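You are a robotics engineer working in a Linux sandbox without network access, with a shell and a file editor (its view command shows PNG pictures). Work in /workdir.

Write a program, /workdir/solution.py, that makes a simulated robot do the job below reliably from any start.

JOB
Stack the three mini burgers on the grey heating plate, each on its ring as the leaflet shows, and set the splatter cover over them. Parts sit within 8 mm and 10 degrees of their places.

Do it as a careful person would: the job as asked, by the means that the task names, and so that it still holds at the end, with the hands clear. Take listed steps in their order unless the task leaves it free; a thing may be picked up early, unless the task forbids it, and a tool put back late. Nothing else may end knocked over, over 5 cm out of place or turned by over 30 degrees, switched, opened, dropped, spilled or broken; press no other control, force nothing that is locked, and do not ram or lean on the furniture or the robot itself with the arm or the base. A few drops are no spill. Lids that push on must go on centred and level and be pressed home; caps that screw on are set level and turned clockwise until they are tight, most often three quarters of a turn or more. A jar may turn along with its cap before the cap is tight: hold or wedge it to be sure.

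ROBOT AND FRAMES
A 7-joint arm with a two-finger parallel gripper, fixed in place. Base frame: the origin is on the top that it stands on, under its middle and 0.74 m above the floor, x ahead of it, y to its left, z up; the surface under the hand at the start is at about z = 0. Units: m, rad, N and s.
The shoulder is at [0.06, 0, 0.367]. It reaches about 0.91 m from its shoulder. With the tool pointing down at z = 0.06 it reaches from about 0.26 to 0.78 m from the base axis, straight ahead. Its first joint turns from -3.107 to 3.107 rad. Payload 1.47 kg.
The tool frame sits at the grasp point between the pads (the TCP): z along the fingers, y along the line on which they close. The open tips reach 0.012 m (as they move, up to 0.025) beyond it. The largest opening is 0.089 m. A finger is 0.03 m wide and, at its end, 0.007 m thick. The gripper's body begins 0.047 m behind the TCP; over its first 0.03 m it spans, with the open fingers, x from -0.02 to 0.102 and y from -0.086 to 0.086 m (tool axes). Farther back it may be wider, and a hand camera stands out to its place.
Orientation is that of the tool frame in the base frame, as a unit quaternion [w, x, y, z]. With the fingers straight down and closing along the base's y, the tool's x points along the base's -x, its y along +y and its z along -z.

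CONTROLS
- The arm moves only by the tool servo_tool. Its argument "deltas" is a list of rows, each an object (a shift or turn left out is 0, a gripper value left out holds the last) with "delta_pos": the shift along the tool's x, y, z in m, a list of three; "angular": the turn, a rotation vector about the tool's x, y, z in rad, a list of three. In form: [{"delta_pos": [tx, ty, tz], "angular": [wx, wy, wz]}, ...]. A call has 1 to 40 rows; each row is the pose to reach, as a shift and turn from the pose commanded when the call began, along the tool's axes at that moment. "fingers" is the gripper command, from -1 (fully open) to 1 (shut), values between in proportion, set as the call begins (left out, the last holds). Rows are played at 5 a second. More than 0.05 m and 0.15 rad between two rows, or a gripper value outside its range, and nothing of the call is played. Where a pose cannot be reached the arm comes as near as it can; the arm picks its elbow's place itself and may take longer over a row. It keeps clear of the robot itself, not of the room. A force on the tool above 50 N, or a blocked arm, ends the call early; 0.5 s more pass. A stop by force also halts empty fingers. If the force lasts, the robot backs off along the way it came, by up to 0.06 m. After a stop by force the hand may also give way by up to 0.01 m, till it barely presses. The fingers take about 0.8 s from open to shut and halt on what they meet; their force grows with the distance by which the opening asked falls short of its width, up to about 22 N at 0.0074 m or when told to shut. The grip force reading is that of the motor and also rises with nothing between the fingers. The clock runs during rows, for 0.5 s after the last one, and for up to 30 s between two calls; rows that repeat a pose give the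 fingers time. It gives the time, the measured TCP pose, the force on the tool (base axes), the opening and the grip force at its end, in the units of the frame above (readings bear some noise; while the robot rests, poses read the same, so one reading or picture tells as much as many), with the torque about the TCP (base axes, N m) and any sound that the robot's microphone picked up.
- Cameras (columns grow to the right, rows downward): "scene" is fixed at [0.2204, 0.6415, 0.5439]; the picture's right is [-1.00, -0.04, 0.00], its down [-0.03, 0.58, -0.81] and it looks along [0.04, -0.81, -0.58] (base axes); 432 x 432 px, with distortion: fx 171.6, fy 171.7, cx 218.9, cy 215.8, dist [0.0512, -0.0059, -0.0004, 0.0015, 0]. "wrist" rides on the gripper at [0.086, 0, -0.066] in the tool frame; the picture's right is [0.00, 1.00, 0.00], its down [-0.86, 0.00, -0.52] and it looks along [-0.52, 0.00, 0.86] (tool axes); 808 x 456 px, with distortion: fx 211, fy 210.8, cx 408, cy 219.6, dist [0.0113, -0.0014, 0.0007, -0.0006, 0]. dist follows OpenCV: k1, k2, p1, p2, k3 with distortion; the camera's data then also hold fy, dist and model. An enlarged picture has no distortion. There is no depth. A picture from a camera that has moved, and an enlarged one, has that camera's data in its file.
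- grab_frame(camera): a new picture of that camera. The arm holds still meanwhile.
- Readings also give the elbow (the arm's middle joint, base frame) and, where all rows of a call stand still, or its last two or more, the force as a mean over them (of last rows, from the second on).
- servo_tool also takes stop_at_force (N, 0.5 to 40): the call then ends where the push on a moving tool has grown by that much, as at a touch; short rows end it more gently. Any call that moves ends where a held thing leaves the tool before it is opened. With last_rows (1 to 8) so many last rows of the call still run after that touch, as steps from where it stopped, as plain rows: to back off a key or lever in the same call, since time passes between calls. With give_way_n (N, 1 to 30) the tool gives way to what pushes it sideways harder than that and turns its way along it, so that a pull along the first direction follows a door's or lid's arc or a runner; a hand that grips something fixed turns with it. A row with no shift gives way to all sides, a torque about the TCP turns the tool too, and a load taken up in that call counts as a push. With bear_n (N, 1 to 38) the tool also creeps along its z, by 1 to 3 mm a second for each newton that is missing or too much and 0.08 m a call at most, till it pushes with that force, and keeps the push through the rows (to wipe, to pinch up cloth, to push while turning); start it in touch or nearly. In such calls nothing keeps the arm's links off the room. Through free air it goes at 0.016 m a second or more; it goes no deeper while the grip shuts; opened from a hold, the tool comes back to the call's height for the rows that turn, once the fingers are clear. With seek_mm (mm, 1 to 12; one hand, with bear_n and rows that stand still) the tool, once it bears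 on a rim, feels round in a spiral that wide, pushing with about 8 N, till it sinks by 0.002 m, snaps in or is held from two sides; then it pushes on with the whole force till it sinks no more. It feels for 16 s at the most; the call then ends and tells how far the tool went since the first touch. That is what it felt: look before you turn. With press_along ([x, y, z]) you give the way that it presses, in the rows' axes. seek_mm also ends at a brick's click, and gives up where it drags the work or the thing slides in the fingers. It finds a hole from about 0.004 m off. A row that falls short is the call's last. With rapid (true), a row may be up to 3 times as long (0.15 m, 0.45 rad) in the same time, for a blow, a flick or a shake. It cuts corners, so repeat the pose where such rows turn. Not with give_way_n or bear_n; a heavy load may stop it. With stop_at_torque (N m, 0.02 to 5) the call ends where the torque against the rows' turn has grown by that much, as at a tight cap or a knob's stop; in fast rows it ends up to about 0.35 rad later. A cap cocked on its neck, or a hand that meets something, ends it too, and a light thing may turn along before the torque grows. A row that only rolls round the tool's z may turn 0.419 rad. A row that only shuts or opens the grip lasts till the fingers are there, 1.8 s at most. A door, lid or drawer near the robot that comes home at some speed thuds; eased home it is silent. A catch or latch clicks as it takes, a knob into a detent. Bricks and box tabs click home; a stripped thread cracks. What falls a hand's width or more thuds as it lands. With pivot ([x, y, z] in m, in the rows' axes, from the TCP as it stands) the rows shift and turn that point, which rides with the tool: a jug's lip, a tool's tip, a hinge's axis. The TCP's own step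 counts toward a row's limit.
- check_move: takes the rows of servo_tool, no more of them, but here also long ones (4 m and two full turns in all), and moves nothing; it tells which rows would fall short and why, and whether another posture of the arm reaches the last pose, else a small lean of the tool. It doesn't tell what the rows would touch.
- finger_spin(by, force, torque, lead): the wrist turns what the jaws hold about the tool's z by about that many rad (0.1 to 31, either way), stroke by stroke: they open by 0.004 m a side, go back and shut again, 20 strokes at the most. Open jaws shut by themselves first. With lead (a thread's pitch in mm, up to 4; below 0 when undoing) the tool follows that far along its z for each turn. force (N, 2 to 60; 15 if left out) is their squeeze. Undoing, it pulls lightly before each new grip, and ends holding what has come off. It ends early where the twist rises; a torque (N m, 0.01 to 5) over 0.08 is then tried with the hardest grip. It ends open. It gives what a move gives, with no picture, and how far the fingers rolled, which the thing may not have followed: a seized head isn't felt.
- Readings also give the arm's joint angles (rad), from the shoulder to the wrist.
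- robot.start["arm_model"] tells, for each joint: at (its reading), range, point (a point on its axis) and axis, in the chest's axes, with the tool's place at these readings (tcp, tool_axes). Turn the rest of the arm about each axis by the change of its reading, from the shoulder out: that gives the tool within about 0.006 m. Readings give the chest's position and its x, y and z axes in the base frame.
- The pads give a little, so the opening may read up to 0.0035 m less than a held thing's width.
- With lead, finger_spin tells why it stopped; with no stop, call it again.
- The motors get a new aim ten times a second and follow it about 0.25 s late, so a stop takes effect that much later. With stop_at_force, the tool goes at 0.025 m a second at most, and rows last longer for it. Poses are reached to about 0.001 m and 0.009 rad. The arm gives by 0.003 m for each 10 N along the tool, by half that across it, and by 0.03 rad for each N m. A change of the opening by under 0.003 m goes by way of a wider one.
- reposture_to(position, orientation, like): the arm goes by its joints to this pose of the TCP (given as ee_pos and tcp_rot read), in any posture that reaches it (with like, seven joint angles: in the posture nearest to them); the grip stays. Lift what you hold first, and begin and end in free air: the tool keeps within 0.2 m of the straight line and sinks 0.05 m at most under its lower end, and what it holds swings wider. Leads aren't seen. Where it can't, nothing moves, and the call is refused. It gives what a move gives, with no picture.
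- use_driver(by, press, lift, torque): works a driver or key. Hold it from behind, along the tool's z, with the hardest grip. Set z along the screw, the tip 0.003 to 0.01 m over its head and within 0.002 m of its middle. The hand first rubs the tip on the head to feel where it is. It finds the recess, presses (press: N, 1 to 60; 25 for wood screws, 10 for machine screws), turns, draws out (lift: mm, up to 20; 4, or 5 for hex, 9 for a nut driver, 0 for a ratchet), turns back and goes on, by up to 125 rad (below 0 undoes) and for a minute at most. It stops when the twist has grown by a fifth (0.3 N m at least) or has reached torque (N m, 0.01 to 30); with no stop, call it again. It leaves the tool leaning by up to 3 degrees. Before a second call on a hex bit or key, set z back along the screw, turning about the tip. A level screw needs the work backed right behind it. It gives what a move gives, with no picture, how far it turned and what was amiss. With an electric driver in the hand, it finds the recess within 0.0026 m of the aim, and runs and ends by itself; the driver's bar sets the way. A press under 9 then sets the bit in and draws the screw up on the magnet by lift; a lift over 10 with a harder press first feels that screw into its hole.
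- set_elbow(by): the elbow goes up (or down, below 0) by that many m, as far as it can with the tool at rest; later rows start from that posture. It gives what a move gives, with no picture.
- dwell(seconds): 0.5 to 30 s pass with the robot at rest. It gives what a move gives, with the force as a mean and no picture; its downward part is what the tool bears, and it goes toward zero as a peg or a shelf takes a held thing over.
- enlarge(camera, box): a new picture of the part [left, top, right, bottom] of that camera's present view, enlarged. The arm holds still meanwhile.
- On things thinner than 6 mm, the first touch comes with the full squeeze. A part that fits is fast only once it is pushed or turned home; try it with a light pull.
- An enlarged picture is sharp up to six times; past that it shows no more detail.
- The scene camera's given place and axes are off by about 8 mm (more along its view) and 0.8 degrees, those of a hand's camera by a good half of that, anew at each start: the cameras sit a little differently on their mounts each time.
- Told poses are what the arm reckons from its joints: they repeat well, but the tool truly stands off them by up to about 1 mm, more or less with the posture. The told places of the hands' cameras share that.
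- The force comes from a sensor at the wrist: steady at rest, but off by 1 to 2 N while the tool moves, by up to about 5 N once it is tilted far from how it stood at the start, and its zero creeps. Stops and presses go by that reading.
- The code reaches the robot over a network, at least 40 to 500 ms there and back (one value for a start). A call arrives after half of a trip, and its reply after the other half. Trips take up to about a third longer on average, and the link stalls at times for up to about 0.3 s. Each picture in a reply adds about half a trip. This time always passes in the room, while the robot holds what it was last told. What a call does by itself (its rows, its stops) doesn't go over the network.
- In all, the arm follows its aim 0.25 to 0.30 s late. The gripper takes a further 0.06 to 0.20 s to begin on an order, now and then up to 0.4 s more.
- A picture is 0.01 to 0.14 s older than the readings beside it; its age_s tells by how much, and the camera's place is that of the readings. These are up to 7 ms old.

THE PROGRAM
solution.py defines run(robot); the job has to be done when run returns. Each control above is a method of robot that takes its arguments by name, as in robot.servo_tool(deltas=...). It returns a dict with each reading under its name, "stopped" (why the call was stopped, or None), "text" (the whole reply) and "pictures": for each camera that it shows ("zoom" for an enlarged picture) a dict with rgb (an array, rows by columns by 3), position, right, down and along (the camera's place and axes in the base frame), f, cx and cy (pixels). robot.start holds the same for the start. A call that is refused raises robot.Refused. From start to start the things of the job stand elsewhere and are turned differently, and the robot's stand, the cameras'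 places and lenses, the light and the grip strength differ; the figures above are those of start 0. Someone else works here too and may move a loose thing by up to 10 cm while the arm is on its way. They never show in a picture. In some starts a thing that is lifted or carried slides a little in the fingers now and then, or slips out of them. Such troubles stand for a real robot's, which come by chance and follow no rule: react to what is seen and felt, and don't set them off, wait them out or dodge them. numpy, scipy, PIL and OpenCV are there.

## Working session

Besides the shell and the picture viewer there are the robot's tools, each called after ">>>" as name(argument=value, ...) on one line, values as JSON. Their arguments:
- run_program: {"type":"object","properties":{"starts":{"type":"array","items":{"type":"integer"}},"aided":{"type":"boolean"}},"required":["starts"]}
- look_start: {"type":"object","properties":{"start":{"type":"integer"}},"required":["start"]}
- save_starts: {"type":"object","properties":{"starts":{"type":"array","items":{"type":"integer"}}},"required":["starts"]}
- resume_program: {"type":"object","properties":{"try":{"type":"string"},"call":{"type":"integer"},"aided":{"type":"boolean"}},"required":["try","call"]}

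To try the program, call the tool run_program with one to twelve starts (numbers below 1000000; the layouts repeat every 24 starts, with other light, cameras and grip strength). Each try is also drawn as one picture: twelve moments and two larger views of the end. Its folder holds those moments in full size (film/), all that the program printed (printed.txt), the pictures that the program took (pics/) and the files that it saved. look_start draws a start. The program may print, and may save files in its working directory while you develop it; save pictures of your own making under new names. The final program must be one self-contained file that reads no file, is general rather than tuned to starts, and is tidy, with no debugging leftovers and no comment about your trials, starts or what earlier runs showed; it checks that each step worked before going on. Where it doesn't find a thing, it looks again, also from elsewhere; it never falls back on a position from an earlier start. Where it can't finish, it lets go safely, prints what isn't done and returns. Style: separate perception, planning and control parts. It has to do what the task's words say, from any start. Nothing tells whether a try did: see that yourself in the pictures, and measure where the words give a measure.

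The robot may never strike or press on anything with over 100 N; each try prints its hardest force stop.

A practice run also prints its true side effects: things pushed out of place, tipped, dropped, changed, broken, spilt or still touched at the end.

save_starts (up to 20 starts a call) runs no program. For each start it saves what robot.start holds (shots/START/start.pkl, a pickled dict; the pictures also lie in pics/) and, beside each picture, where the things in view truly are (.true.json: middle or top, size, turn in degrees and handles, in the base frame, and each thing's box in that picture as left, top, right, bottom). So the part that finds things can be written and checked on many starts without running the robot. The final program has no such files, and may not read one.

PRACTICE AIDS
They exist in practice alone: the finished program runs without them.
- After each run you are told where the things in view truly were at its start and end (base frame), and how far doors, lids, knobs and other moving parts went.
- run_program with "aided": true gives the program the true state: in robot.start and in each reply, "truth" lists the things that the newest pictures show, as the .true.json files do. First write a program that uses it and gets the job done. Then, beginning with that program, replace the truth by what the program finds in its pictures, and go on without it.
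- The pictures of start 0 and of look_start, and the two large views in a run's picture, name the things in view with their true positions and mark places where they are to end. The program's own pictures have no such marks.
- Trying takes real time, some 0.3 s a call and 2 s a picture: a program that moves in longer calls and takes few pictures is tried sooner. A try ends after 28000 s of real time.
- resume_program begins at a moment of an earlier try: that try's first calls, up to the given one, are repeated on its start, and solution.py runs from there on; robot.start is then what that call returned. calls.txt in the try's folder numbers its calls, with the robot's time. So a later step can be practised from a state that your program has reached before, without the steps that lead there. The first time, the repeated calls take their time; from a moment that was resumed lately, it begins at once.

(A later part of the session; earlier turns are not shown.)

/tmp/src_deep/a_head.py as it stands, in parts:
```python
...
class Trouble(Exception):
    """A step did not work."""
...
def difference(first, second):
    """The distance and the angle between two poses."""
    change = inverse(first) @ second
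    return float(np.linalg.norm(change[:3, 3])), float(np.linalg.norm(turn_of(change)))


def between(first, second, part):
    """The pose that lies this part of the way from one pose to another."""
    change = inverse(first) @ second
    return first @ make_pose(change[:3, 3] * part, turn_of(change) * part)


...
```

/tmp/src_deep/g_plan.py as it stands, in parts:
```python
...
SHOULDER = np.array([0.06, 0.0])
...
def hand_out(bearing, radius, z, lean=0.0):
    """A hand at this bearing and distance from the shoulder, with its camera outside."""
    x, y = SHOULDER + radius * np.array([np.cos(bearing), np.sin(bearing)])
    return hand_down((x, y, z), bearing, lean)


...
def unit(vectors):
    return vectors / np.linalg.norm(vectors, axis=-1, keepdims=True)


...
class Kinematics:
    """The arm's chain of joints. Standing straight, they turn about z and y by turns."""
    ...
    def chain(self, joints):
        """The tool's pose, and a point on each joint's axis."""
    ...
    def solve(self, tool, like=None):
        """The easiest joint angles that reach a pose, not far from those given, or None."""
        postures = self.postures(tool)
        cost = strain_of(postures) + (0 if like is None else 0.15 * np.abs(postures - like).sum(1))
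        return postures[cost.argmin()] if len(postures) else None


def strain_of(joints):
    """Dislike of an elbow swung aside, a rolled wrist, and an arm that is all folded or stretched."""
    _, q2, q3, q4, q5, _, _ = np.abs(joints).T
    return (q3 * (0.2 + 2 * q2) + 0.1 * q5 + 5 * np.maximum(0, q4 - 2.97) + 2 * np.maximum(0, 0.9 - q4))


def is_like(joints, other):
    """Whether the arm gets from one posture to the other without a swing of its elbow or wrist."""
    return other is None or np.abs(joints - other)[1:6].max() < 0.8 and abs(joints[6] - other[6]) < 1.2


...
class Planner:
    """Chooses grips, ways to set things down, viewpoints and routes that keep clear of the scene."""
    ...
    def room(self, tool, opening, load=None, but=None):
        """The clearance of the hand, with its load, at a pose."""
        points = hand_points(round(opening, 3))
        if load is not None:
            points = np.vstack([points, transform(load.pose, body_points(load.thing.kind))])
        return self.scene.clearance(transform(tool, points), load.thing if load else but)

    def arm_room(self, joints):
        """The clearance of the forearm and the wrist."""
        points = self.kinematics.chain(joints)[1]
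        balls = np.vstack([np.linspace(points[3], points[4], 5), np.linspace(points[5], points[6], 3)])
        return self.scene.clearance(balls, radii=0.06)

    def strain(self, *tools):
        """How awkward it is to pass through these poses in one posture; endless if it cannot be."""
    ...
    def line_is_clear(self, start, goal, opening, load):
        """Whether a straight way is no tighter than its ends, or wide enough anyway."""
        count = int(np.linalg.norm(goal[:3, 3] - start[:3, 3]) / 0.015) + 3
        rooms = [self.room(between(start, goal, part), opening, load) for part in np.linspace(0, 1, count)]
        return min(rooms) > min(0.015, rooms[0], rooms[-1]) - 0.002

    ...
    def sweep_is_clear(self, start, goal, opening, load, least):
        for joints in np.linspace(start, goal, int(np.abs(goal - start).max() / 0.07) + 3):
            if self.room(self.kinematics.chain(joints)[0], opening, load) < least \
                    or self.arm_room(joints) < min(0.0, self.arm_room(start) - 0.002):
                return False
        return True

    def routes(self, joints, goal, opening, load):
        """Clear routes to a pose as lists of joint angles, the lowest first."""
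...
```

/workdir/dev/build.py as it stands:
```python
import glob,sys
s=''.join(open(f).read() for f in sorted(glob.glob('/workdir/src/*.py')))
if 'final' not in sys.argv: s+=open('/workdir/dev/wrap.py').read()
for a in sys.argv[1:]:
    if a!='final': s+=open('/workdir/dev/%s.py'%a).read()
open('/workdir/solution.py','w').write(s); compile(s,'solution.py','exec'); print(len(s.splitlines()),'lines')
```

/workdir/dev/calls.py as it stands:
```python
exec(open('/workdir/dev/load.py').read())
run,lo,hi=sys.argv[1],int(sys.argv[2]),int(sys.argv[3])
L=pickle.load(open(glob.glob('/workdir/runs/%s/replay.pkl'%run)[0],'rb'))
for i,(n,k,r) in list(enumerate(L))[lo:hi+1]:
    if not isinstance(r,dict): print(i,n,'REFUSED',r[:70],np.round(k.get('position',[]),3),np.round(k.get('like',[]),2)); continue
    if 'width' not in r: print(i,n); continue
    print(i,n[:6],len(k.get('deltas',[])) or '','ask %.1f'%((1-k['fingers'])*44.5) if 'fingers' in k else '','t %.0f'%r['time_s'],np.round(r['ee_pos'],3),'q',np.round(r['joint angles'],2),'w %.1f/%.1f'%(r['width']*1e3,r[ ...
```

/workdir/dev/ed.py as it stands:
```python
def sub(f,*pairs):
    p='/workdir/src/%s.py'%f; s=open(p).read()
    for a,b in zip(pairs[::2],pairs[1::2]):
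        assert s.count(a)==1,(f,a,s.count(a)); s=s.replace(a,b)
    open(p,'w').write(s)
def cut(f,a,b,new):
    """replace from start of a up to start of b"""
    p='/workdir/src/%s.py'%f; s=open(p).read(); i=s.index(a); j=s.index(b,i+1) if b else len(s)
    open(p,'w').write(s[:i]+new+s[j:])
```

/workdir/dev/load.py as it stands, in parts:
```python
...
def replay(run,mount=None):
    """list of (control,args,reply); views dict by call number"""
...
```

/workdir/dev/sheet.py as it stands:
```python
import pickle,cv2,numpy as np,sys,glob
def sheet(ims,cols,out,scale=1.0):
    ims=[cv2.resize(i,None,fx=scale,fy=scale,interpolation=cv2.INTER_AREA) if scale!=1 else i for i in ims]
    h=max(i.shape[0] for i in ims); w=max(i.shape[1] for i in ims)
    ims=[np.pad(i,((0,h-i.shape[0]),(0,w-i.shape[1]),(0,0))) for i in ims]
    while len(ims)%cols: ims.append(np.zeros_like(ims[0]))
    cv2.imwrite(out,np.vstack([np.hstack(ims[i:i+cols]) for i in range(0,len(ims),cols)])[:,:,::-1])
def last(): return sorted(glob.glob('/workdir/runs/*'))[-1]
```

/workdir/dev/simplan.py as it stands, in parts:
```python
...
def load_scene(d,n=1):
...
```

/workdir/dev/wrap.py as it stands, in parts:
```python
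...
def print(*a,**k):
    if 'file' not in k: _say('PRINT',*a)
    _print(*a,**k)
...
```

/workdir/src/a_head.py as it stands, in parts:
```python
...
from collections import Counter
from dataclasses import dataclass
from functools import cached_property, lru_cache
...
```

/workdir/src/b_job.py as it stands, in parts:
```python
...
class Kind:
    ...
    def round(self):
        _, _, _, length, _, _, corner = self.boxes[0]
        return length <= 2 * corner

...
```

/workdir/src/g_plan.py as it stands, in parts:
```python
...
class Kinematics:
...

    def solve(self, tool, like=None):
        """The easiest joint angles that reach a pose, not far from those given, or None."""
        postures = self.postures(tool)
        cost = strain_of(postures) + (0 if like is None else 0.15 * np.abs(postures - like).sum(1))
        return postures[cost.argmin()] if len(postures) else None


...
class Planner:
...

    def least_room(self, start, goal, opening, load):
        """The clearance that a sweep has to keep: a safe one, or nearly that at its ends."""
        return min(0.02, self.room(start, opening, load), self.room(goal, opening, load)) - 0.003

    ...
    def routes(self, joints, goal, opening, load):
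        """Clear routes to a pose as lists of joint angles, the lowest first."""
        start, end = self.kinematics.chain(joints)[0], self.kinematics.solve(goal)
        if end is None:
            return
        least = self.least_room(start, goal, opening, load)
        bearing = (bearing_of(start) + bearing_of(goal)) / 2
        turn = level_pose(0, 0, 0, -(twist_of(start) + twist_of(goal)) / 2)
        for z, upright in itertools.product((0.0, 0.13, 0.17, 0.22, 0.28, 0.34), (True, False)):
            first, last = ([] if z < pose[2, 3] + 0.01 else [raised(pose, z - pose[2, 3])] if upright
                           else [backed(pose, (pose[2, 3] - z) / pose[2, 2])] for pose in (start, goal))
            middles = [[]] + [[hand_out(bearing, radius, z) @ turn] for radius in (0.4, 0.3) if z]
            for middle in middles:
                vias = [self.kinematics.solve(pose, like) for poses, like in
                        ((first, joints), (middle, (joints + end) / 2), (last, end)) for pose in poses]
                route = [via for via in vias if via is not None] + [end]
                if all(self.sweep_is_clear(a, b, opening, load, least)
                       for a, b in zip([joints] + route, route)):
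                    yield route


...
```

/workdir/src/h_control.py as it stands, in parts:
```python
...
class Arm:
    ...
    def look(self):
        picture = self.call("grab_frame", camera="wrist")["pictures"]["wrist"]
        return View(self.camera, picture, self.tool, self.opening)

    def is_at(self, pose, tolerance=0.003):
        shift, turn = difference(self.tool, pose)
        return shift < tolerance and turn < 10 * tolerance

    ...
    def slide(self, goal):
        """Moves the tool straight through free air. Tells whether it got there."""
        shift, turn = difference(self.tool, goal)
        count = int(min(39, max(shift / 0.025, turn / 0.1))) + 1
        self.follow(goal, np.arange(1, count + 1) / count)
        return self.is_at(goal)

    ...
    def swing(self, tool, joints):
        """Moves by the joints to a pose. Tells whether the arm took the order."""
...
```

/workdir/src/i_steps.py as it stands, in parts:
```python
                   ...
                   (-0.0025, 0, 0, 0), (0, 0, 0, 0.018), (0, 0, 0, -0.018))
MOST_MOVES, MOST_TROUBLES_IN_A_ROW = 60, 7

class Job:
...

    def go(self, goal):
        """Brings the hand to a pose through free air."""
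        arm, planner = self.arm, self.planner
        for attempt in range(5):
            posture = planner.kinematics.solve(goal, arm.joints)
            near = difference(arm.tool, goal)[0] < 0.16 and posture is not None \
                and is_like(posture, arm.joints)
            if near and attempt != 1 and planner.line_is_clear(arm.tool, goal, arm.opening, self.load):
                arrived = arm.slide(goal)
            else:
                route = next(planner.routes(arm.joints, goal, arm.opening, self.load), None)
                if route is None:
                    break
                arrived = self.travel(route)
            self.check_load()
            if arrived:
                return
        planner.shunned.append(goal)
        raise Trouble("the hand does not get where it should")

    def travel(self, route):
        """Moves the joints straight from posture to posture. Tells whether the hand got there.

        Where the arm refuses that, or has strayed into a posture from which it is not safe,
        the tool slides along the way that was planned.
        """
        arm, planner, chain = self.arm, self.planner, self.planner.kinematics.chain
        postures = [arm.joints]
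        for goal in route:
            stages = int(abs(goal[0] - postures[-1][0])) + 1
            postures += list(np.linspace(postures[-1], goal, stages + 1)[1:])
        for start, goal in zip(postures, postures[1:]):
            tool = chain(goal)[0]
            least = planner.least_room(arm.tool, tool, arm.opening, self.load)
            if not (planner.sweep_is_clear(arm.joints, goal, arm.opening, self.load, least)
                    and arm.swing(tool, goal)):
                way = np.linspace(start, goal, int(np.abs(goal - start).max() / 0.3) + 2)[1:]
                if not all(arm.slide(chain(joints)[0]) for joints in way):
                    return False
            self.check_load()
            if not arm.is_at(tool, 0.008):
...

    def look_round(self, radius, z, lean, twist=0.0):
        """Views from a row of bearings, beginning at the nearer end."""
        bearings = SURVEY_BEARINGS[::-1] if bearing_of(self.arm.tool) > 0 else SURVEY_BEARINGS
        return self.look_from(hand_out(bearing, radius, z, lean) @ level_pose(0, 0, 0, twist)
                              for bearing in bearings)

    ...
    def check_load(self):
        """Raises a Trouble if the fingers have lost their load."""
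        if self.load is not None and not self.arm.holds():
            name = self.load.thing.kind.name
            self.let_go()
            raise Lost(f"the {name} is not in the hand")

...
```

View /workdir/dev/a.png

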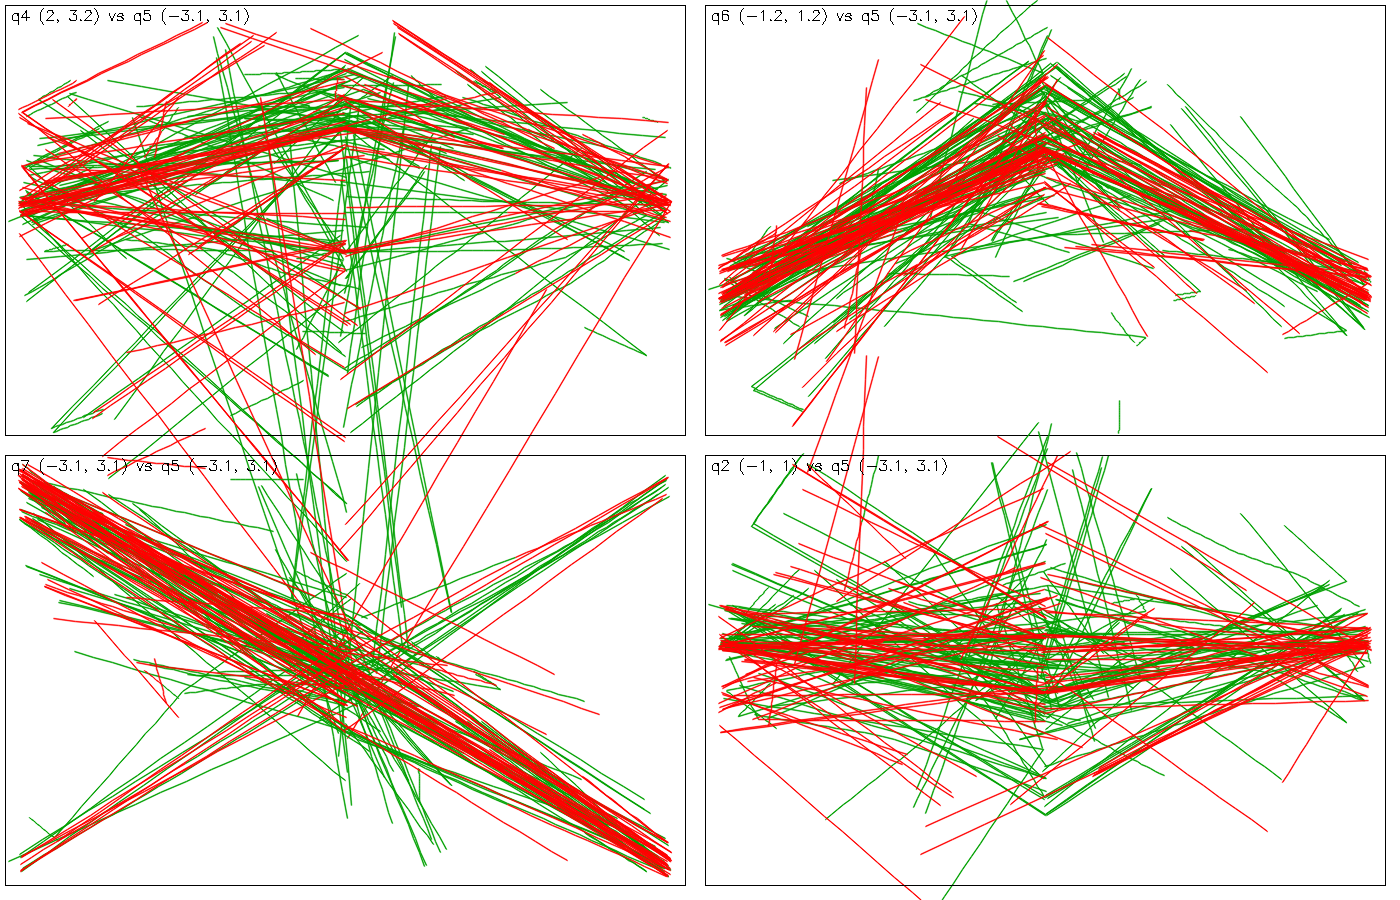

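```bash
cd /workdir && cat > /tmp/sep3.py <<'E'
exec(open('/workdir/dev/load.py').read())
class R: start=pickle.load(open('/workdir/shots/0/start.pkl','rb'))
K=Kinematics(R.start)
D=pickle.load(open('/tmp/flips.pkl','rb'))
rows=[]
for run,i,a,b,ok,res,w,dt in D:
    if abs(a[4]-b[4])<1.2: continue
    if ok: b=np.array(res)
    T=[K.chain(q)[0] for q in np.linspace(a,b,21)]
    tilt=np.array([np.arccos(-t[2,2]) for t in T])
    dev=max(difference(t,between(T[0],T[-1],s))[1] for t,s in zip(T,np.linspace(0,1,21)))
    rows.append((ok,w<.06,abs(a[4]-b[4]),tilt.max(),tilt.max()-max(tilt[0],tilt[-1]),dev,dt or 0))
rows=np.array(rows,float)
for held in (0,1):
  for big in (0,1):
    for ok in (0,1):
        r=rows[(rows[:,0]==ok)&(rows[:,1]==held)&((rows[:,2]>2.2)==big)]
        if len(r): print('held',held,'big',big,'ok',ok,len(r),'tilt',np.percentile(r[:,3],[0,25,50,75,100]).round(2),'extra',np.percentile(r[:,4],[0,25,50,75,100]).round(2),'dev',np.percentile(r[:,5],[0,50,100]).round(2))
E
python /tmp/sep3.py
```

```text
held 0 big 0 ok 1 59 tilt [0.2  0.37 0.41 0.48 0.77] extra [0.   0.   0.   0.   0.51] dev [0.06 0.18 3.13]
held 0 big 1 ok 1 54 tilt [0.17 0.4  0.44 0.49 0.6 ] extra [0.   0.21 0.27 0.41 0.58] dev [0.17 0.49 3.14]
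held 1 big 0 ok 0 27 tilt [0.19 0.36 0.4  0.45 0.86] extra [0.   0.   0.   0.06 0.79] dev [0.04 0.16 3.13]
held 1 big 0 ok 1 15 tilt [0.15 0.34 0.4  0.42 0.49] extra [0.   0.   0.   0.   0.06] dev [0.   0.09 3.13]
held 1 big 1 ok 0 81 tilt [0.19 0.4  0.43 0.48 1.  ] extra [0.   0.24 0.35 0.43 0.88] dev [0.15 0.42 3.14]
held 1 big 1 ok 1 1 tilt [0.8 0.8 0.8 0.8 0.8] extra [0.59 0.59 0.59 0.59 0.59] dev [0.66 0.66 0.66]
```

```bash
cd /workdir && cat > /tmp/sep4.py <<'E'
exec(open('/workdir/dev/load.py').read())
class R: start=pickle.load(open('/workdir/shots/0/start.pkl','rb'))
K=Kinematics(R.start)
D=pickle.load(open('/tmp/flips.pkl','rb'))
rows=[];info=[]
def ang(a,b): return np.arccos(np.clip((a*b).sum(-1),-1,1))
for run,i,a,b,ok,res,w,dt in D:
    if w>.06: 
        if not ok: print('empty refused',run,i,w,np.round(a,2),np.round(b,2))
        continue
    if ok: b=np.array(res)
    T=np.array([K.chain(q)[0] for q in np.linspace(a,b,21)])
    g=T[:,2,:3]; z=T[:,:3,2]; P=T[:,:3,3]
    rows.append((ok,ang(g,g[0]).max(),ang(g,g[0]).max()-ang(g[-1],g[0]),np.minimum(ang(g,g[0]),ang(g,g[-1])).max(),np.minimum(ang(z,z[0]),ang(z,z[-1])).max(),
      np.linalg.norm(P-np.linspace(P[0],P[-1],21),axis=1).max(),abs(a[4]-b[4]),dt or 0)); info.append((run,i,a,b))
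rows=np.array(rows,float); ok=rows[:,0]==1
for j,n in enumerate('g0 g0-extra gmin zmin dev dq5'.split(),1):
    print(n,'ok',np.percentile(rows[ok,j],[50,90,99,99.7,100]).round(2),'refused',np.percentile(rows[~ok,j],[0,5,10,25,50,100]).round(2))
print('accepted largest'); 
for k in np.argsort(-rows[:,1]*ok)[:10]: print(info[k][0],info[k][1],rows[k].round(2),info[k][2].round(2),info[k][3].round(2))
print('refused smallest')
for k in np.argsort(rows[:,1]+9*ok)[:22]: print(info[k][0],info[k][1],rows[k].round(2),info[k][2].round(2),info[k][3].round(2))
E
python /tmp/sep4.py
```

```text
empty refused /018_start17 261 0.0716 [ 0.28 -0.25 -0.05  2.94 -0.09  0.6  -0.21] [-0.53  0.01  0.99  3.   -0.07  0.29 -0.  ]
empty refused /018_start17 266 0.0716 [ 0.36  0.01  0.11  2.99 -0.02  0.29 -0.04] [-0.53  0.01  0.98  3.   -0.07  0.29 -0.  ]
g0 ok [0.01 0.14 0.54 0.6  0.79] refused [0.04 0.14 0.21 0.29 0.39 0.89]
g0-extra ok [0.   0.01 0.06 0.24 0.61] refused [0.   0.   0.   0.   0.29 0.88]
gmin ok [0.   0.07 0.29 0.35 0.63] refused [0.04 0.11 0.14 0.22 0.35 0.89]
zmin ok [0.   0.1  0.3  0.48 0.61] refused [0.04 0.11 0.14 0.26 0.38 0.91]
dev ok [0.01 0.05 0.1  0.13 0.17] refused [0.01 0.03 0.03 0.07 0.12 0.32]
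dq5 ok [0.02 0.23 1.41 1.53 2.92] refused [0.07 0.78 1.16 1.62 2.66 4.08]
accepted largest
/018_start17 372 [1.   0.79 0.18 0.42 0.48 0.02 0.42 4.7 ] [-0.48  0.31  0.07  2.24 -0.44  1.34  2.83] [-0.66 -0.36 -0.04  2.48 -0.02  0.82  0.02]
/018_start17 363 [1.   0.73 0.   0.37 0.54 0.07 0.67 2.7 ] [-0.1   0.57 -0.74  2.05 -1.05  0.02  2.75] [-0.81  0.08  0.39  2.15 -0.37  1.6   2.75]
/019_start50 523 [1.   0.68 0.61 0.63 0.61 0.17 2.92 4.4 ] [-0.84 -0.13  0.04  2.7  -2.93 -0.48  2.17] [-0.59 -0.37 -0.03  2.49 -0.01  0.82  0.01]
/019_start60 217 [1.   0.6  0.   0.3  0.3  0.03 0.26 2.1 ] [-0.94  1.01 -0.01  1.34 -0.26  0.21  0.34] [-0.93  0.16  0.    2.51 -0.    0.47  0.14]
s/018_start0 231 [1.   0.6  0.   0.31 0.3  0.04 0.11 2.1 ] [-1.08  0.96  0.01  1.44  0.12  0.14 -0.16] [-0.74  0.17 -0.04  2.51  0.01  0.46  0.78]
/022_start60 217 [1.   0.59 0.   0.3  0.3  0.03 0.19 2.2 ] [-0.92  1.01 -0.03  1.34 -0.19  0.2   0.29] [-0.92  0.16 -0.    2.52  0.    0.46  0.14]
s/018_start0 232 [1.   0.59 0.   0.35 0.33 0.04 0.77 3.  ] [-0.74  0.17 -0.04  2.51  0.01  0.46  0.78] [-0.27 -0.08  0.18  2.84 -0.76  0.81  2.66]
/019_start60 218 [1.   0.59 0.   0.29 0.29 0.03 0.28 2.2 ] [-0.93  0.16  0.    2.51 -0.    0.47  0.14] [-0.65  0.24 -0.09  2.97  0.28 -0.65  0.07]
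/019_start68 67 [1.   0.59 0.   0.3  0.3  0.06 0.07 2.6 ] [ 1.32  1.01  0.    1.35 -0.06  0.18  0.07] [ 0.96 -0.11  0.03  2.86  0.01  0.39 -0.45]
/022_start60 218 [1.   0.58 0.   0.29 0.29 0.03 0.28 2.2 ] [-0.92  0.16 -0.    2.52  0.    0.46  0.14] [-0.65  0.24 -0.1   2.97  0.28 -0.64  0.08]
refused smallest
022_start112 338 [0.   0.04 0.04 0.04 0.05 0.01 0.53 0.  ] [-0.09 -0.06 -0.44  2.99 -2.45 -0.07  1.98] [-0.36 -0.2   0.11  2.91 -2.97 -0.27  2.8 ]
022_start114 122 [0.   0.06 0.06 0.06 0.06 0.02 0.07 0.  ] [-0.71 -0.26  0.74  2.92 -2.52 -0.33  2.43] [-0.03  0.03  0.01  2.94 -2.44 -0.03  2.29]
/022_start60 295 [0.   0.07 0.   0.06 0.04 0.03 0.16 0.  ] [-2.2   0.69  0.77  2.85 -1.67 -0.15 -0.21] [-1.31  0.37 -0.02  2.77 -1.83 -0.61 -0.  ]
/022_start60 288 [0.   0.08 0.08 0.08 0.14 0.04 0.11 0.  ] [-3.06  1.46  1.44  2.93 -1.63  0.74 -0.49] [-2.91 -0.07  1.52  2.78 -1.74 -0.74  0.16]
/019_start50 32 [0.   0.13 0.09 0.13 0.34 0.12 2.97 0.  ] [0.06 0.02 0.16 2.92 0.01 0.33 0.2 ] [-0.35  0.3  -0.03  2.61 -2.96 -0.38 -2.9 ]
022_start112 326 [0.   0.14 0.   0.09 0.09 0.03 1.69 0.  ] [ 0.22 -0.39 -0.73  3.15 -1.25  0.12  0.81] [-0.36 -0.11  0.1   2.9  -2.94 -0.2   2.76]
022_start112 404 [0.   0.14 0.   0.12 0.12 0.04 1.65 0.  ] [ 0.31 -0.44 -0.86  3.15 -1.3   0.17  0.81] [-0.33 -0.1   0.06  2.9  -2.95 -0.2   2.75]
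/019_start50 107 [0.   0.15 0.   0.11 0.11 0.05 1.62 0.  ] [ 0.01  0.04 -0.36  2.98  1.32 -0.06 -1.14] [-0.74  0.26  0.2   2.62  2.94 -0.27 -2.97]
/022_start50 298 [0.   0.17 0.16 0.16 0.41 0.18 3.12 0.  ] [-1.16  0.15 -0.28  2.78  0.18  0.37 -0.04] [-0.41  0.17 -0.01  2.65 -2.95 -0.46 -2.7 ]
/016_start22 206 [0.   0.19 0.18 0.18 0.18 0.08 2.73 0.  ] [ 0.26  0.11 -0.71  2.88 -2.74 -0.19  2.27] [ 0.62 -0.01 -0.01  2.94 -0.    0.21 -0.8 ]
022_start112 171 [0.   0.21 0.   0.11 0.1  0.03 1.49 0.  ] [-1.47  0.08  0.04  2.98 -0.03  0.08 -0.1 ] [-0.71  0.12  0.2   2.84  1.46 -0.11 -1.43]
/019_start71 105 [0.   0.21 0.   0.12 0.14 0.05 1.52 0.  ] [ 0.14  0.07 -0.1   2.88 -1.42 -0.06  1.41] [ 0.73  0.12 -0.42  2.75 -2.95 -0.28  2.89]
/019_start50 440 [0.   0.21 0.21 0.21 0.36 0.16 2.9  0.  ] [ 0.58  0.11  0.32  2.79 -0.04  0.4   0.15] [-0.38  0.13 -0.04  2.65 -2.95 -0.49 -2.7 ]
022_start112 177 [0.   0.22 0.   0.14 0.11 0.09 2.52 0.  ] [-0.71  0.06  0.02  3.    0.42 -0.14 -0.56] [ 0.04  0.16  0.36  2.7   2.94 -0.3  -2.76]
/022_start59 167 [0.   0.23 0.   0.13 0.11 0.03 1.5  0.  ] [-0.87  0.09  0.04  2.95 -0.07  0.09  0.03] [-0.24  0.15  0.18  2.8   1.43 -0.11 -1.39]
/019_start59 159 [0.   0.23 0.   0.13 0.11 0.03 1.49 0.  ] [-0.9   0.1   0.07  2.95 -0.05  0.09  0.01] [-0.25  0.14  0.19  2.8   1.44 -0.11 -1.4 ]
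/019_start59 164 [0.   0.23 0.   0.17 0.12 0.1  2.76 0.  ] [-0.25  0.08 -0.05  2.98  0.18 -0.15 -0.36] [ 0.39  0.19  0.31  2.65  2.94 -0.32 -2.81]
022_start112 135 [0.   0.23 0.23 0.23 0.23 0.1  2.96 0.  ] [-1.09  0.1   0.03  2.86 -0.02  0.18 -0.  ] [-0.5   0.13  0.44  2.75  2.95 -0.28 -2.97]
022_start112 515 [0.   0.23 0.23 0.23 0.23 0.08 0.78 0.  ] [ 2.05 -0.52 -1.4   2.84  2.16 -0.64 -1.53] [-0.29  0.1   0.69  2.71  2.94 -0.35 -2.49]
/022_start56 269 [0.   0.24 0.02 0.17 0.19 0.07 0.88 0.  ] [-1.35  1.   -0.02  1.27  0.11  0.78 -0.08] [-0.95  0.05  0.01  2.94 -0.77 -0.17  0.35]
/022_start59 174 [0.   0.24 0.   0.16 0.12 0.1  2.66 0.  ] [-0.17  0.08 -0.1   2.97  0.28 -0.15 -0.43] [ 0.39  0.2   0.31  2.65  2.94 -0.32 -2.81]
/019_start68 103 [0.   0.25 0.25 0.25 0.25 0.09 2.67 0.  ] [ 0.69  0.2  -0.6   2.74 -2.66 -0.26  2.52] [ 0.86  0.15 -0.    2.71  0.    0.28  0.08]
```

```bash
cd /workdir && cat >> /tmp/sep4.py <<'E'
print('=== mid')
for o in (1,0):
  for k in np.argsort(rows[:,6]):
    if ok[k]==o and .85<rows[k,6]<2.0:
        a,b=info[k][2:]; T=[K.chain(q)[0] for q in np.linspace(a,b,21)]
        d=max(difference(t,between(T[0],T[-1],s))[1] for t,s in zip(T,np.linspace(0,1,21)))
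        print(o,info[k][0][-12:],info[k][1],'dt',rows[k,7].round(1),a.round(2),b.round(2),T[0][:3,3].round(2),T[-1][:3,3].round(2),'%.2f'%d)
E
python /tmp/sep4.py | sed -n '/=== mid/,$p' | sed 's/  */ /g' | awk 'NR<=22 || NR%2==0'
```

```text
=== mid
1 022_start112 144 dt 1.9 [-1.05 0.12 0.76 2.85 2. -0.23 -2.04] [-0.58 0.13 0.54 2.76 2.88 -0.28 -2.88] [ 0.24 -0.15 0.1 ] [ 0.24 -0.02 0.1 ] 0.02
1 022_start110 69 dt 2.3 [ 0.91 0.13 -0.06 2.77 0.41 0.67 0.22] [ 0.24 0.08 0.11 2.83 -0.48 0.65 -0.22] [0.18 0.19 0.08] [0.27 0.03 0.08] 0.03
1 /019_start50 191 dt 2.6 [-0.26 0.08 -0.32 2.49 -1.99 -0.12 1.87] [ 0.17 0.13 -0.49 2.75 -2.88 -0.28 2.56] [ 0.46 -0.15 0.19] [ 0.24 -0.04 0.1 ] 0.04
1 /019_start57 160 dt 2.4 [-0.92 0.06 -0.1 2.8 -0.7 -0.02 0.67] [-0.7 0.19 -0.09 2.83 0.22 -0.18 -0.03] [ 0.3 -0.28 0.13] [ 0.3 -0.28 0.1 ] 0.04
1 022_start114 52 dt 2.3 [ 0.49 0.26 -0.06 2.67 2.93 -0.34 2.74] [-0.24 0.21 0. 2.72 2. -0.12 1.78] [0.23 0.04 0.08] [ 0.3 -0.15 0.08] 0.03
1 022_start112 143 dt 2.0 [-1.54 0.12 1.03 2.94 1.07 -0.17 -1.14] [-1.05 0.12 0.76 2.85 2. -0.23 -2.04] [ 0.27 -0.2 0.1 ] [ 0.24 -0.15 0.1 ] 0.02
1 /022_start50 190 dt 2.5 [-0.3 0.22 -0.44 2.38 0.98 0.24 -0.95] [ 0.49 0.07 -0.93 2.57 1.91 -0.08 -1.84] [ 0.42 -0.36 0.19] [ 0.38 -0.26 0.18] 0.07
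1 /019_start68 69 dt 2.3 [ 0.28 0.09 0.15 2.84 -0.79 -0.08 -0.27] [-0.31 0.3 0.16 2.8 -1.78 -0.56 0.07] [0.34 0.21 0.11] [0.28 0.17 0.13] 0.05
1 /022_start50 189 dt 2.1 [-1.06 0.37 0.01 2.18 -0.01 0.59 0.01] [-0.3 0.22 -0.44 2.38 0.98 0.24 -0.95] [ 0.3 -0.42 0.13] [ 0.42 -0.36 0.19] 0.06
1 022_start114 54 dt 2.1 [-0.85 0.15 -0.03 2.79 0.99 0.12 0.92] [-1.64 0.09 0.09 2.85 -0.01 0.35 0.03] [ 0.23 -0.27 0.08] [ 0.07 -0.26 0.08] 0.03
1 022_start114 53 dt 2.0 [-0.24 0.21 0. 2.72 2. -0.12 1.78] [-0.85 0.15 -0.03 2.79 0.99 0.12 0.92] [ 0.3 -0.15 0.08] [ 0.23 -0.27 0.08] 0.02
1 /019_start67 50 dt 2.4 [-1. 0.25 0.07 2.92 -0.32 -0.31 -0.08] [-1.79 0.27 0.03 2.89 -1.44 -0.3 -0.07] [ 0.3 -0.23 0.08] [ 0.16 -0.24 0.08] 0.00
1 /022_start50 457 dt 3.3 [-0.02 -1.24 -1.16 3.14 -1.16 1.1 -0.03] [-0.61 -0.37 -0.01 2.49 -0.01 0.82 0.01] [ 0.23 -0.13 0.17] [ 0.38 -0.24 0.32] 0.18
1 /019_start60 90 dt 2.2 [-0.45 0.32 -0.42 2.54 -1.25 -0.1 0.78] [-0.72 0.15 -0.02 2.8 -0. 0.18 -0.44] [ 0.38 -0.27 0.1 ] [ 0.29 -0.21 0.08] 0.06
1 022_start114 409 dt 3.0 [ 1.16 0.5 0.04 2.22 0.01 0.27 -0.12] [ 0.47 0.24 0.1 2.52 -1.3 -0.06 0.49] [0.24 0.48 0.09] [0.38 0.31 0.14] 0.07
1 /019_start67 87 dt 3.1 [-0.02 0.28 -0.69 2.67 -1.36 -0.24 1.3 ] [-0.45 -0.22 -0. 2.94 -0.01 0.12 0.13] [ 0.39 -0.16 0.1 ] [ 0.37 -0.15 0.17] 0.06
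1 /019_start71 235 dt 2.8 [-0.78 0.43 0.09 2.24 0.15 0.57 0.75] [-0.04 0.27 0.01 2.45 1.56 0.04 1.62] [ 0.41 -0.27 0.09] [ 0.5 -0.08 0.13] 0.09
1 /019_start71 104 dt 3.2 [-0.38 0.03 0.14 2.97 -0.01 0.14 0.04] [ 0.14 0.07 -0.1 2.88 -1.42 -0.06 1.41] [ 0.32 -0.06 0.08] [0.33 0.1 0.1 ] 0.07
1 022_start111 70 dt 2.9 [ 0.88 -0.1 -0.07 2.85 -0.02 0.39 0.08] [ 0.4 0.01 0.17 2.74 1.43 -0.02 -1.33] [0.27 0.22 0.13] [0.41 0.13 0.15] 0.15
1 /022_start59 240 dt 2.7 [ 0.26 0.17 0.02 2.51 -0.01 0.47 0.27] [ 0.77 0.13 -0.34 2.58 -1.48 0.03 1.49] [0.44 0.11 0.13] [0.41 0.23 0.15] 0.16
1 /019_start51 209 dt 2.7 [-0.84 0.15 -0.02 2.53 0. 0.46 -0.07] [-0.12 0.13 -0.41 2.58 -1.47 0.01 1.38] [ 0.32 -0.3 0.13] [ 0.45 -0.15 0.15] 0.18
1 022_start114 143 dt 3.1 [-0.84 -0.18 -0.05 2.89 0.03 0.57 0.12] [-0.52 -0.02 0.14 2.75 -1.45 0.02 -1.35] [ 0.22 -0.19 0.13] [ 0.42 -0.07 0.15] 3.13
1 /022_start49 318 dt 3.8 [-1.17 1.15 -0.04 1.17 -0.06 0.38 0.18] [-0.87 -0.07 0.06 2.89 -1.94 0.22 2.4 ] [ 0.34 -0.72 0.07] [ 0.27 -0.2 0.12] 0.13
0 /018_start17 358 dt 0.0 [ 0.37 0.96 -1.6 1.89 -2.17 -1.41 3.06] [-0.26 0.52 -0.56 2.02 -1.27 0.1 2.91] [ 0.39 -0.22 0.28] [ 0.51 -0.42 0.19] 0.24
0 s/018_start7 117 dt 0.0 [ 0.25 0.29 -0.05 2.83 1. -0.26 -0.36] [ 0.69 -0.06 -0.01 3. -0. 0.2 -0.01] [ 0.38 -0.06 0.08] [0.26 0.16 0.1 ] 0.11
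0 /019_start67 81 dt 0.0 [ 0.48 0.48 -1.26 2.51 -2.32 -0.64 2.22] [-0.04 0.27 -0.63 2.72 -1.16 -0.25 1.1 ] [ 0.29 -0.14 0.13] [ 0.39 -0.15 0.1 ] 0.11
0 /019_start60 86 dt 0.0 [-0.17 0.41 -0.72 2.52 -1.34 -0.32 0.91] [-0.72 0.15 -0.01 2.8 0. 0.18 -0.44] [ 0.39 -0.26 0.1 ] [ 0.29 -0.21 0.08] 0.12
0 /019_start60 88 dt 0.0 [-0.27 0.38 -0.62 2.5 -1.43 -0.23 0.98] [-0.72 0.15 -0.01 2.8 0. 0.18 -0.44] [ 0.39 -0.26 0.1 ] [ 0.29 -0.21 0.08] 0.11
0 /019_start50 94 dt 0.0 [-0.48 0.1 0.28 2.62 1.48 0. -1.94] [-1.34 0.12 0.8 2.63 2.94 -0.44 -2.97] [ 0.44 -0.14 0.15] [ 0.24 -0.12 0.13] 0.15
0 022_start110 338 dt 0.0 [-0.08 -0.01 -0.2 2.76 -1.48 -0.02 1.44] [ 1.02 0.09 -0.94 2.66 -2.94 -0.43 2.81] [ 0.42 -0.02 0.15] [0.27 0.03 0.13] 0.17
0 /019_start60 68 dt 0.0 [ 0.94 0.09 -0.93 2.66 -2.94 -0.43 2.97] [ 0.08 0.01 -0.45 2.73 -1.47 -0.02 1.26] [0.27 0.02 0.13] [ 0.43 -0.05 0.15] 0.18
0 /019_start59 159 dt 0.0 [-0.9 0.1 0.07 2.95 -0.05 0.09 0.01] [-0.25 0.14 0.19 2.8 1.44 -0.11 -1.4 ] [ 0.24 -0.19 0.07] [ 0.35 -0.11 0.1 ] 0.05
0 022_start111 71 dt 0.0 [ 0.4 0.01 0.17 2.74 1.43 -0.02 -1.33] [-0.39 0.13 0.72 2.61 2.93 -0.45 -2.79] [0.41 0.13 0.15] [0.27 0.06 0.13] 0.18
0 022_start114 144 dt 0.0 [-0.52 -0.02 0.14 2.75 -1.45 0.02 -1.35] [ 0.27 0.14 -0.16 2.61 -2.96 -0.53 -2.8 ] [ 0.42 -0.07 0.15] [0.24 0.05 0.13] 3.13
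0 /019_start50 107 dt 0.0 [ 0.01 0.04 -0.36 2.98 1.32 -0.06 -1.14] [-0.74 0.26 0.2 2.62 2.94 -0.27 -2.97] [ 0.25 -0.17 0.09] [ 0.24 -0.12 0.08] 0.13
0 022_start112 326 dt 0.0 [ 0.22 -0.39 -0.73 3.15 -1.25 0.12 0.81] [-0.36 -0.11 0.1 2.9 -2.94 -0.2 2.76] [ 0.31 -0.01 0.14] [ 0.23 -0.02 0.11] 0.13
```

```bash
cd /workdir && python - <<'E'
import sys; sys.path.insert(0,'dev')
from ed import *
sub('g_plan','''    def solve(self, tool, like=None):
        """The easiest joint angles that reach a pose, not far from those given, or None."""
        postures = self.postures(tool)
        cost = strain_of(postures) + (0 if like is None else 0.15 * np.abs(postures - like).sum(1))
''','''    def solve(self, tool, like=None, loyalty=0.15):
        """The easiest joint angles that reach a pose, not far from those given, or None."""
        postures = self.postures(tool)
        cost = strain_of(postures) + (0 if like is None else loyalty * np.abs(postures - like).sum(1))
''','''                vias = [self.kinematics.solve(pose, like) for poses, like in
                        ((first, joints), (middle, (joints + end) / 2), (last, end)) for pose in poses]
''','''                vias = [solve(pose, joints, 1.0) for pose in first] \\
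                    + [solve(pose, (joints + end) / 2) for pose in middle] \\
                    + [solve(pose, end, 1.0) for pose in last]
''','''        start, end = self.kinematics.chain(joints)[0], self.kinematics.solve(goal)
''','''        solve = self.kinematics.solve
        start, end = self.kinematics.chain(joints)[0], solve(goal)
''')
E
cat > /tmp/stuck.py <<'E'
exec(open('/workdir/dev/simplan.py').read())
class R: start=pickle.load(open('/workdir/shots/0/start.pkl','rb'))
K=Kinematics(R.start)
for run in ('022_start113','022_start110','022_start112','022_start60'):
    d='/workdir/runs/'+run; L=pickle.load(open(d+'/replay.pkl','rb')); P=Planner(K,load_scene(d))
    ids=[i for i,(n,k,r) in enumerate(L) if isinstance(r,dict) and 'joint angles' in r and r['ee_pos'][2]>.075 and r['width']>.065 and strain_of(np.array(r['joint angles']))>1.2]
    bad=0; seen=[]
    for i in ids:
        q=np.array(L[i][2]['joint angles'])
        if any(np.abs(q-s).max()<.1 for s in seen): continue
        seen.append(q); t0=time.time()
        r=next(P.routes(q,hand_out(0.7,.44,.39,.45),.088,None),None)
        print(run,i,q.round(2),'arm room %.3f'%P.arm_room(q),'route',None if r is None else len(r),'%.1fs'%(time.time()-t0))
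E
python /tmp/stuck.py
```

```text
022_start113 70 [-0.    0.96 -1.    2.05 -2.26 -1.03  2.54] arm room 0.113 route 2 0.4s
022_start113 78 [ 0.13  0.79 -1.18  2.04 -2.44 -1.19  2.65] arm room 0.152 route 1 0.1s
022_start110 140 [ 1.85  0.47 -1.73  3.02  1.14  0.53 -0.7 ] arm room 0.011 route 1 0.1s
022_start110 142 [ 1.29 -0.24 -1.39  2.61  2.75 -0.64 -2.61] arm room 0.090 route 1 0.1s
022_start110 207 [ 0.65 -0.56 -1.28  3.05 -1.17  0.6   0.54] arm room -0.000 route 1 0.1s
022_start110 323 [-0.56 -0.33  0.47  3.12  0.45  0.37  0.02] arm room -0.025 route 1 0.1s
022_start110 351 [ 2.31  0.75 -1.76  3.    1.18  0.84 -0.83] arm room -0.042 route 1 0.1s
022_start110 359 [ 2.55  1.04 -2.31  2.96  0.72  1.23 -0.65] arm room -0.061 route None 0.2s
022_start112 297 [ 1.11 -0.64 -1.25  3.11 -1.2   0.66  1.12] arm room -0.016 route 1 0.1s
022_start112 523 [ 2.2  -0.51 -1.6   2.8   2.15 -0.6  -1.57] arm room 0.060 route 1 0.1s
022_start112 564 [-1.    1.35  1.42  2.8   1.12 -1.32 -1.51] arm room 0.078 route 2 0.2s
022_start112 571 [-1.08  1.29  1.84  2.74  1.55 -1.37 -1.66] arm room 0.075 route 1 0.1s
```

```bash
cd /workdir && python - <<'E'
import sys; sys.path.insert(0,'dev')
from ed import *
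sub('g_plan','''    def least_room(self''','''    def way_out(self, tool, opening, load):
        """A pose a little nearer to the open air that the hand can slide to."""
        outward = tool[:2, 3] - SHOULDER
        aside = unit(outward) * np.clip(0.4 - np.linalg.norm(outward), -0.06, 0.06)
        up = np.clip(0.35 - tool[2, 3], 0, 0.06)
        least = min(0.02, self.room(tool, opening, load))
        for pose in (shifted(tool, shift) for shift in ((*aside, up), (0, 0, up), (*aside, 0))):
            if self.room(pose, opening, load) >= least and self.line_is_clear(tool, pose, opening, load):
                return pose
        return tool

    def least_room(self''')
cut('i_steps','    def go(self, goal):','    def look_round','''    def go(self, goal):
        """Brings the hand to a pose through free air."""
        arm, planner = self.arm, self.planner
        for attempt in range(6):
            posture = planner.kinematics.solve(goal, arm.joints)
            if posture is None:
                break
            near = difference(arm.tool, goal)[0] < 0.16 and is_like(posture, arm.joints)
            if near and attempt != 1 and planner.line_is_clear(arm.tool, goal, arm.opening, self.load):
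                arrived = arm.slide(goal)
            else:
                route = next(planner.routes(arm.joints, goal, arm.opening, self.load), None)
                arrived = route is not None and self.travel(route)
                if not arrived and (attempt or route is None):
                    arm.slide(planner.way_out(arm.tool, arm.opening, self.load))
            self.check_load()
            if arrived:
                return
        planner.shunned.append(goal)
        raise Trouble("the hand does not get where it should")

    def travel(self, route):
        """Moves the joints straight from posture to posture. Tells whether the hand got there.

        The arm takes wide turns, and with a load also rolls of the wrist, only in stages.
        Where it refuses a stage, or has strayed into a posture from which that is not safe,
        the tool slides along the way that was planned.
        """
        arm, planner, chain = self.arm, self.planner, self.planner.kinematics.chain
        postures = [arm.joints]
        for goal in route:
            change = np.abs(goal - postures[-1])
            stages = int(max(change[0], change[4] / LOADED_ROLL if self.load else 0)) + 1
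            postures += list(np.linspace(postures[-1], goal, stages + 1)[1:])
        for start, goal in zip(postures, postures[1:]):
            tool = chain(goal)[0]
            least = planner.least_room(arm.tool, tool, arm.opening, self.load)
            if not (planner.sweep_is_clear(arm.joints, goal, arm.opening, self.load, least)
                    and arm.swing(tool, goal)):
                way = np.linspace(start, goal, int(np.abs(goal - start).max() / 0.3) + 2)[1:]
                if not all(arm.slide(chain(joints)[0]) for joints in way):
                    return False
            self.check_load()
            if not arm.is_at(tool, 0.008):
                return False
        return True

    def look_from(self, poses):
        """Views from those of the poses that the hand can get to."""
        views = []
        for pose in poses:
            if self.planner.room(pose, self.arm.opening) > 0.02 and self.planner.strain(pose) < np.inf:
                with suppress(Trouble):
                    self.go(pose)
                    views.append(self.arm.look())
        return views

''')
sub('i_steps','MOST_MOVES,','LOADED_ROLL = 0.6\nMOST_MOVES,') if False else None
sub('i_steps','MOST_MOVES, MOST_TROUBLES_IN_A_ROW = 60, 7','LOADED_ROLL = 0.6\nMOST_MOVES, MOST_TROUBLES_IN_A_ROW = 60, 7')
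sub('a_head','from dataclasses','from contextlib import suppress\nfrom dataclasses')
E
python dev/build.py; python dev/calls.py 022_start49 48 62 | cut -c1-200; grep -n "short\|STOP" runs/022_start49/dev.txt | head
```

```text
1987 lines
48 servo_ 14  t 79 [0.476 0.009 0.024] q [ 0.03  0.54 -0.    2.41  0.02  0.19  0.01] w 70.3/0.0  
49 servo_ 1 ask 51.4 t 81 [0.475 0.009 0.024] q [ 0.03  0.54 -0.01  2.4   0.02  0.2   0.01] w 52.1/0.0  
50 dwell   t 82 [0.476 0.009 0.024] q [ 0.04  0.54 -0.01  2.4   0.02  0.2   0.02] w 52.4/0.4  
51 dwell   t 83 [0.476 0.009 0.024] q [ 0.04  0.54 -0.01  2.4   0.02  0.2   0.02] w 52.4/0.8  
52 servo_ 3  t 84 [0.476 0.009 0.024] q [ 0.04  0.54 -0.01  2.4   0.02  0.2   0.01] w 52.4/0.8  stopped in row 1: the held thing left the tool; the commande
53 servo_ 3  t 85 [0.475 0.008 0.074] q [ 0.04  0.38 -0.02  2.44  0.01  0.33  0.01] w 52.4/1.0  
54 servo_ 1  t 89 [0.476 0.009 0.074] q [ 0.04  0.38 -0.02  2.44  0.01  0.33  0.02] w 52.4/0.5  
55 grab_frame
56 servo_ 2  t 90 [0.477 0.008 0.042] q [ 0.01  0.48  0.01  2.41  0.03  0.25 -0.01] w 52.4/1.2  
57 servo_ 9  t 93 [0.475 0.008 0.025] q [ 0.02  0.54  0.    2.4   0.03  0.22 -0.01] w 52.4/0.6  
58 servo_ 1 ask 71.4 t 94 [0.475 0.008 0.025] q [ 0.02  0.54  0.    2.4   0.03  0.22 -0.01] w 71.1/0.0  
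59 servo_ 3  t 95 [0.475 0.008 0.075] q [ 0.02  0.38 -0.    2.43  0.02  0.34 -0.  ] w 71.1/0.0  
60 grab_frame
61 servo_ 1 ask 89.0 t 96 [0.475 0.009 0.074] q [ 0.02  0.38 -0.    2.43  0.02  0.35 -0.  ] w 88.8/0.0  
62 repost   t 99 [0.407 0.297 0.234] q [ 0.58 -0.03  0.12  2.44  0.02  0.51 -0.02] w 88.8/0.0  
17:  83.6 #52 STOP servo_tool stopped in row 1: the held thing left the tool; the commanded pose is now the measured one None [0.1, 0.3, -0.1]
196: 579.5 #399 STOP servo_tool stopped in row 7: the force on the tool changed by as much as was asked; the commanded pose now lies on the row's line, as far along as the tool got None [-0.4, 0.1, -1.5]
197: 579.5 short 0.0054
198: 583.0 #402 STOP servo_tool stopped in row 7: the force on the tool changed by as much as was asked; the commanded pose now lies on the row's line, as far along as the tool got None [-0.2, 0.0, -1.5]
199: 583.0 short 0.0047
```

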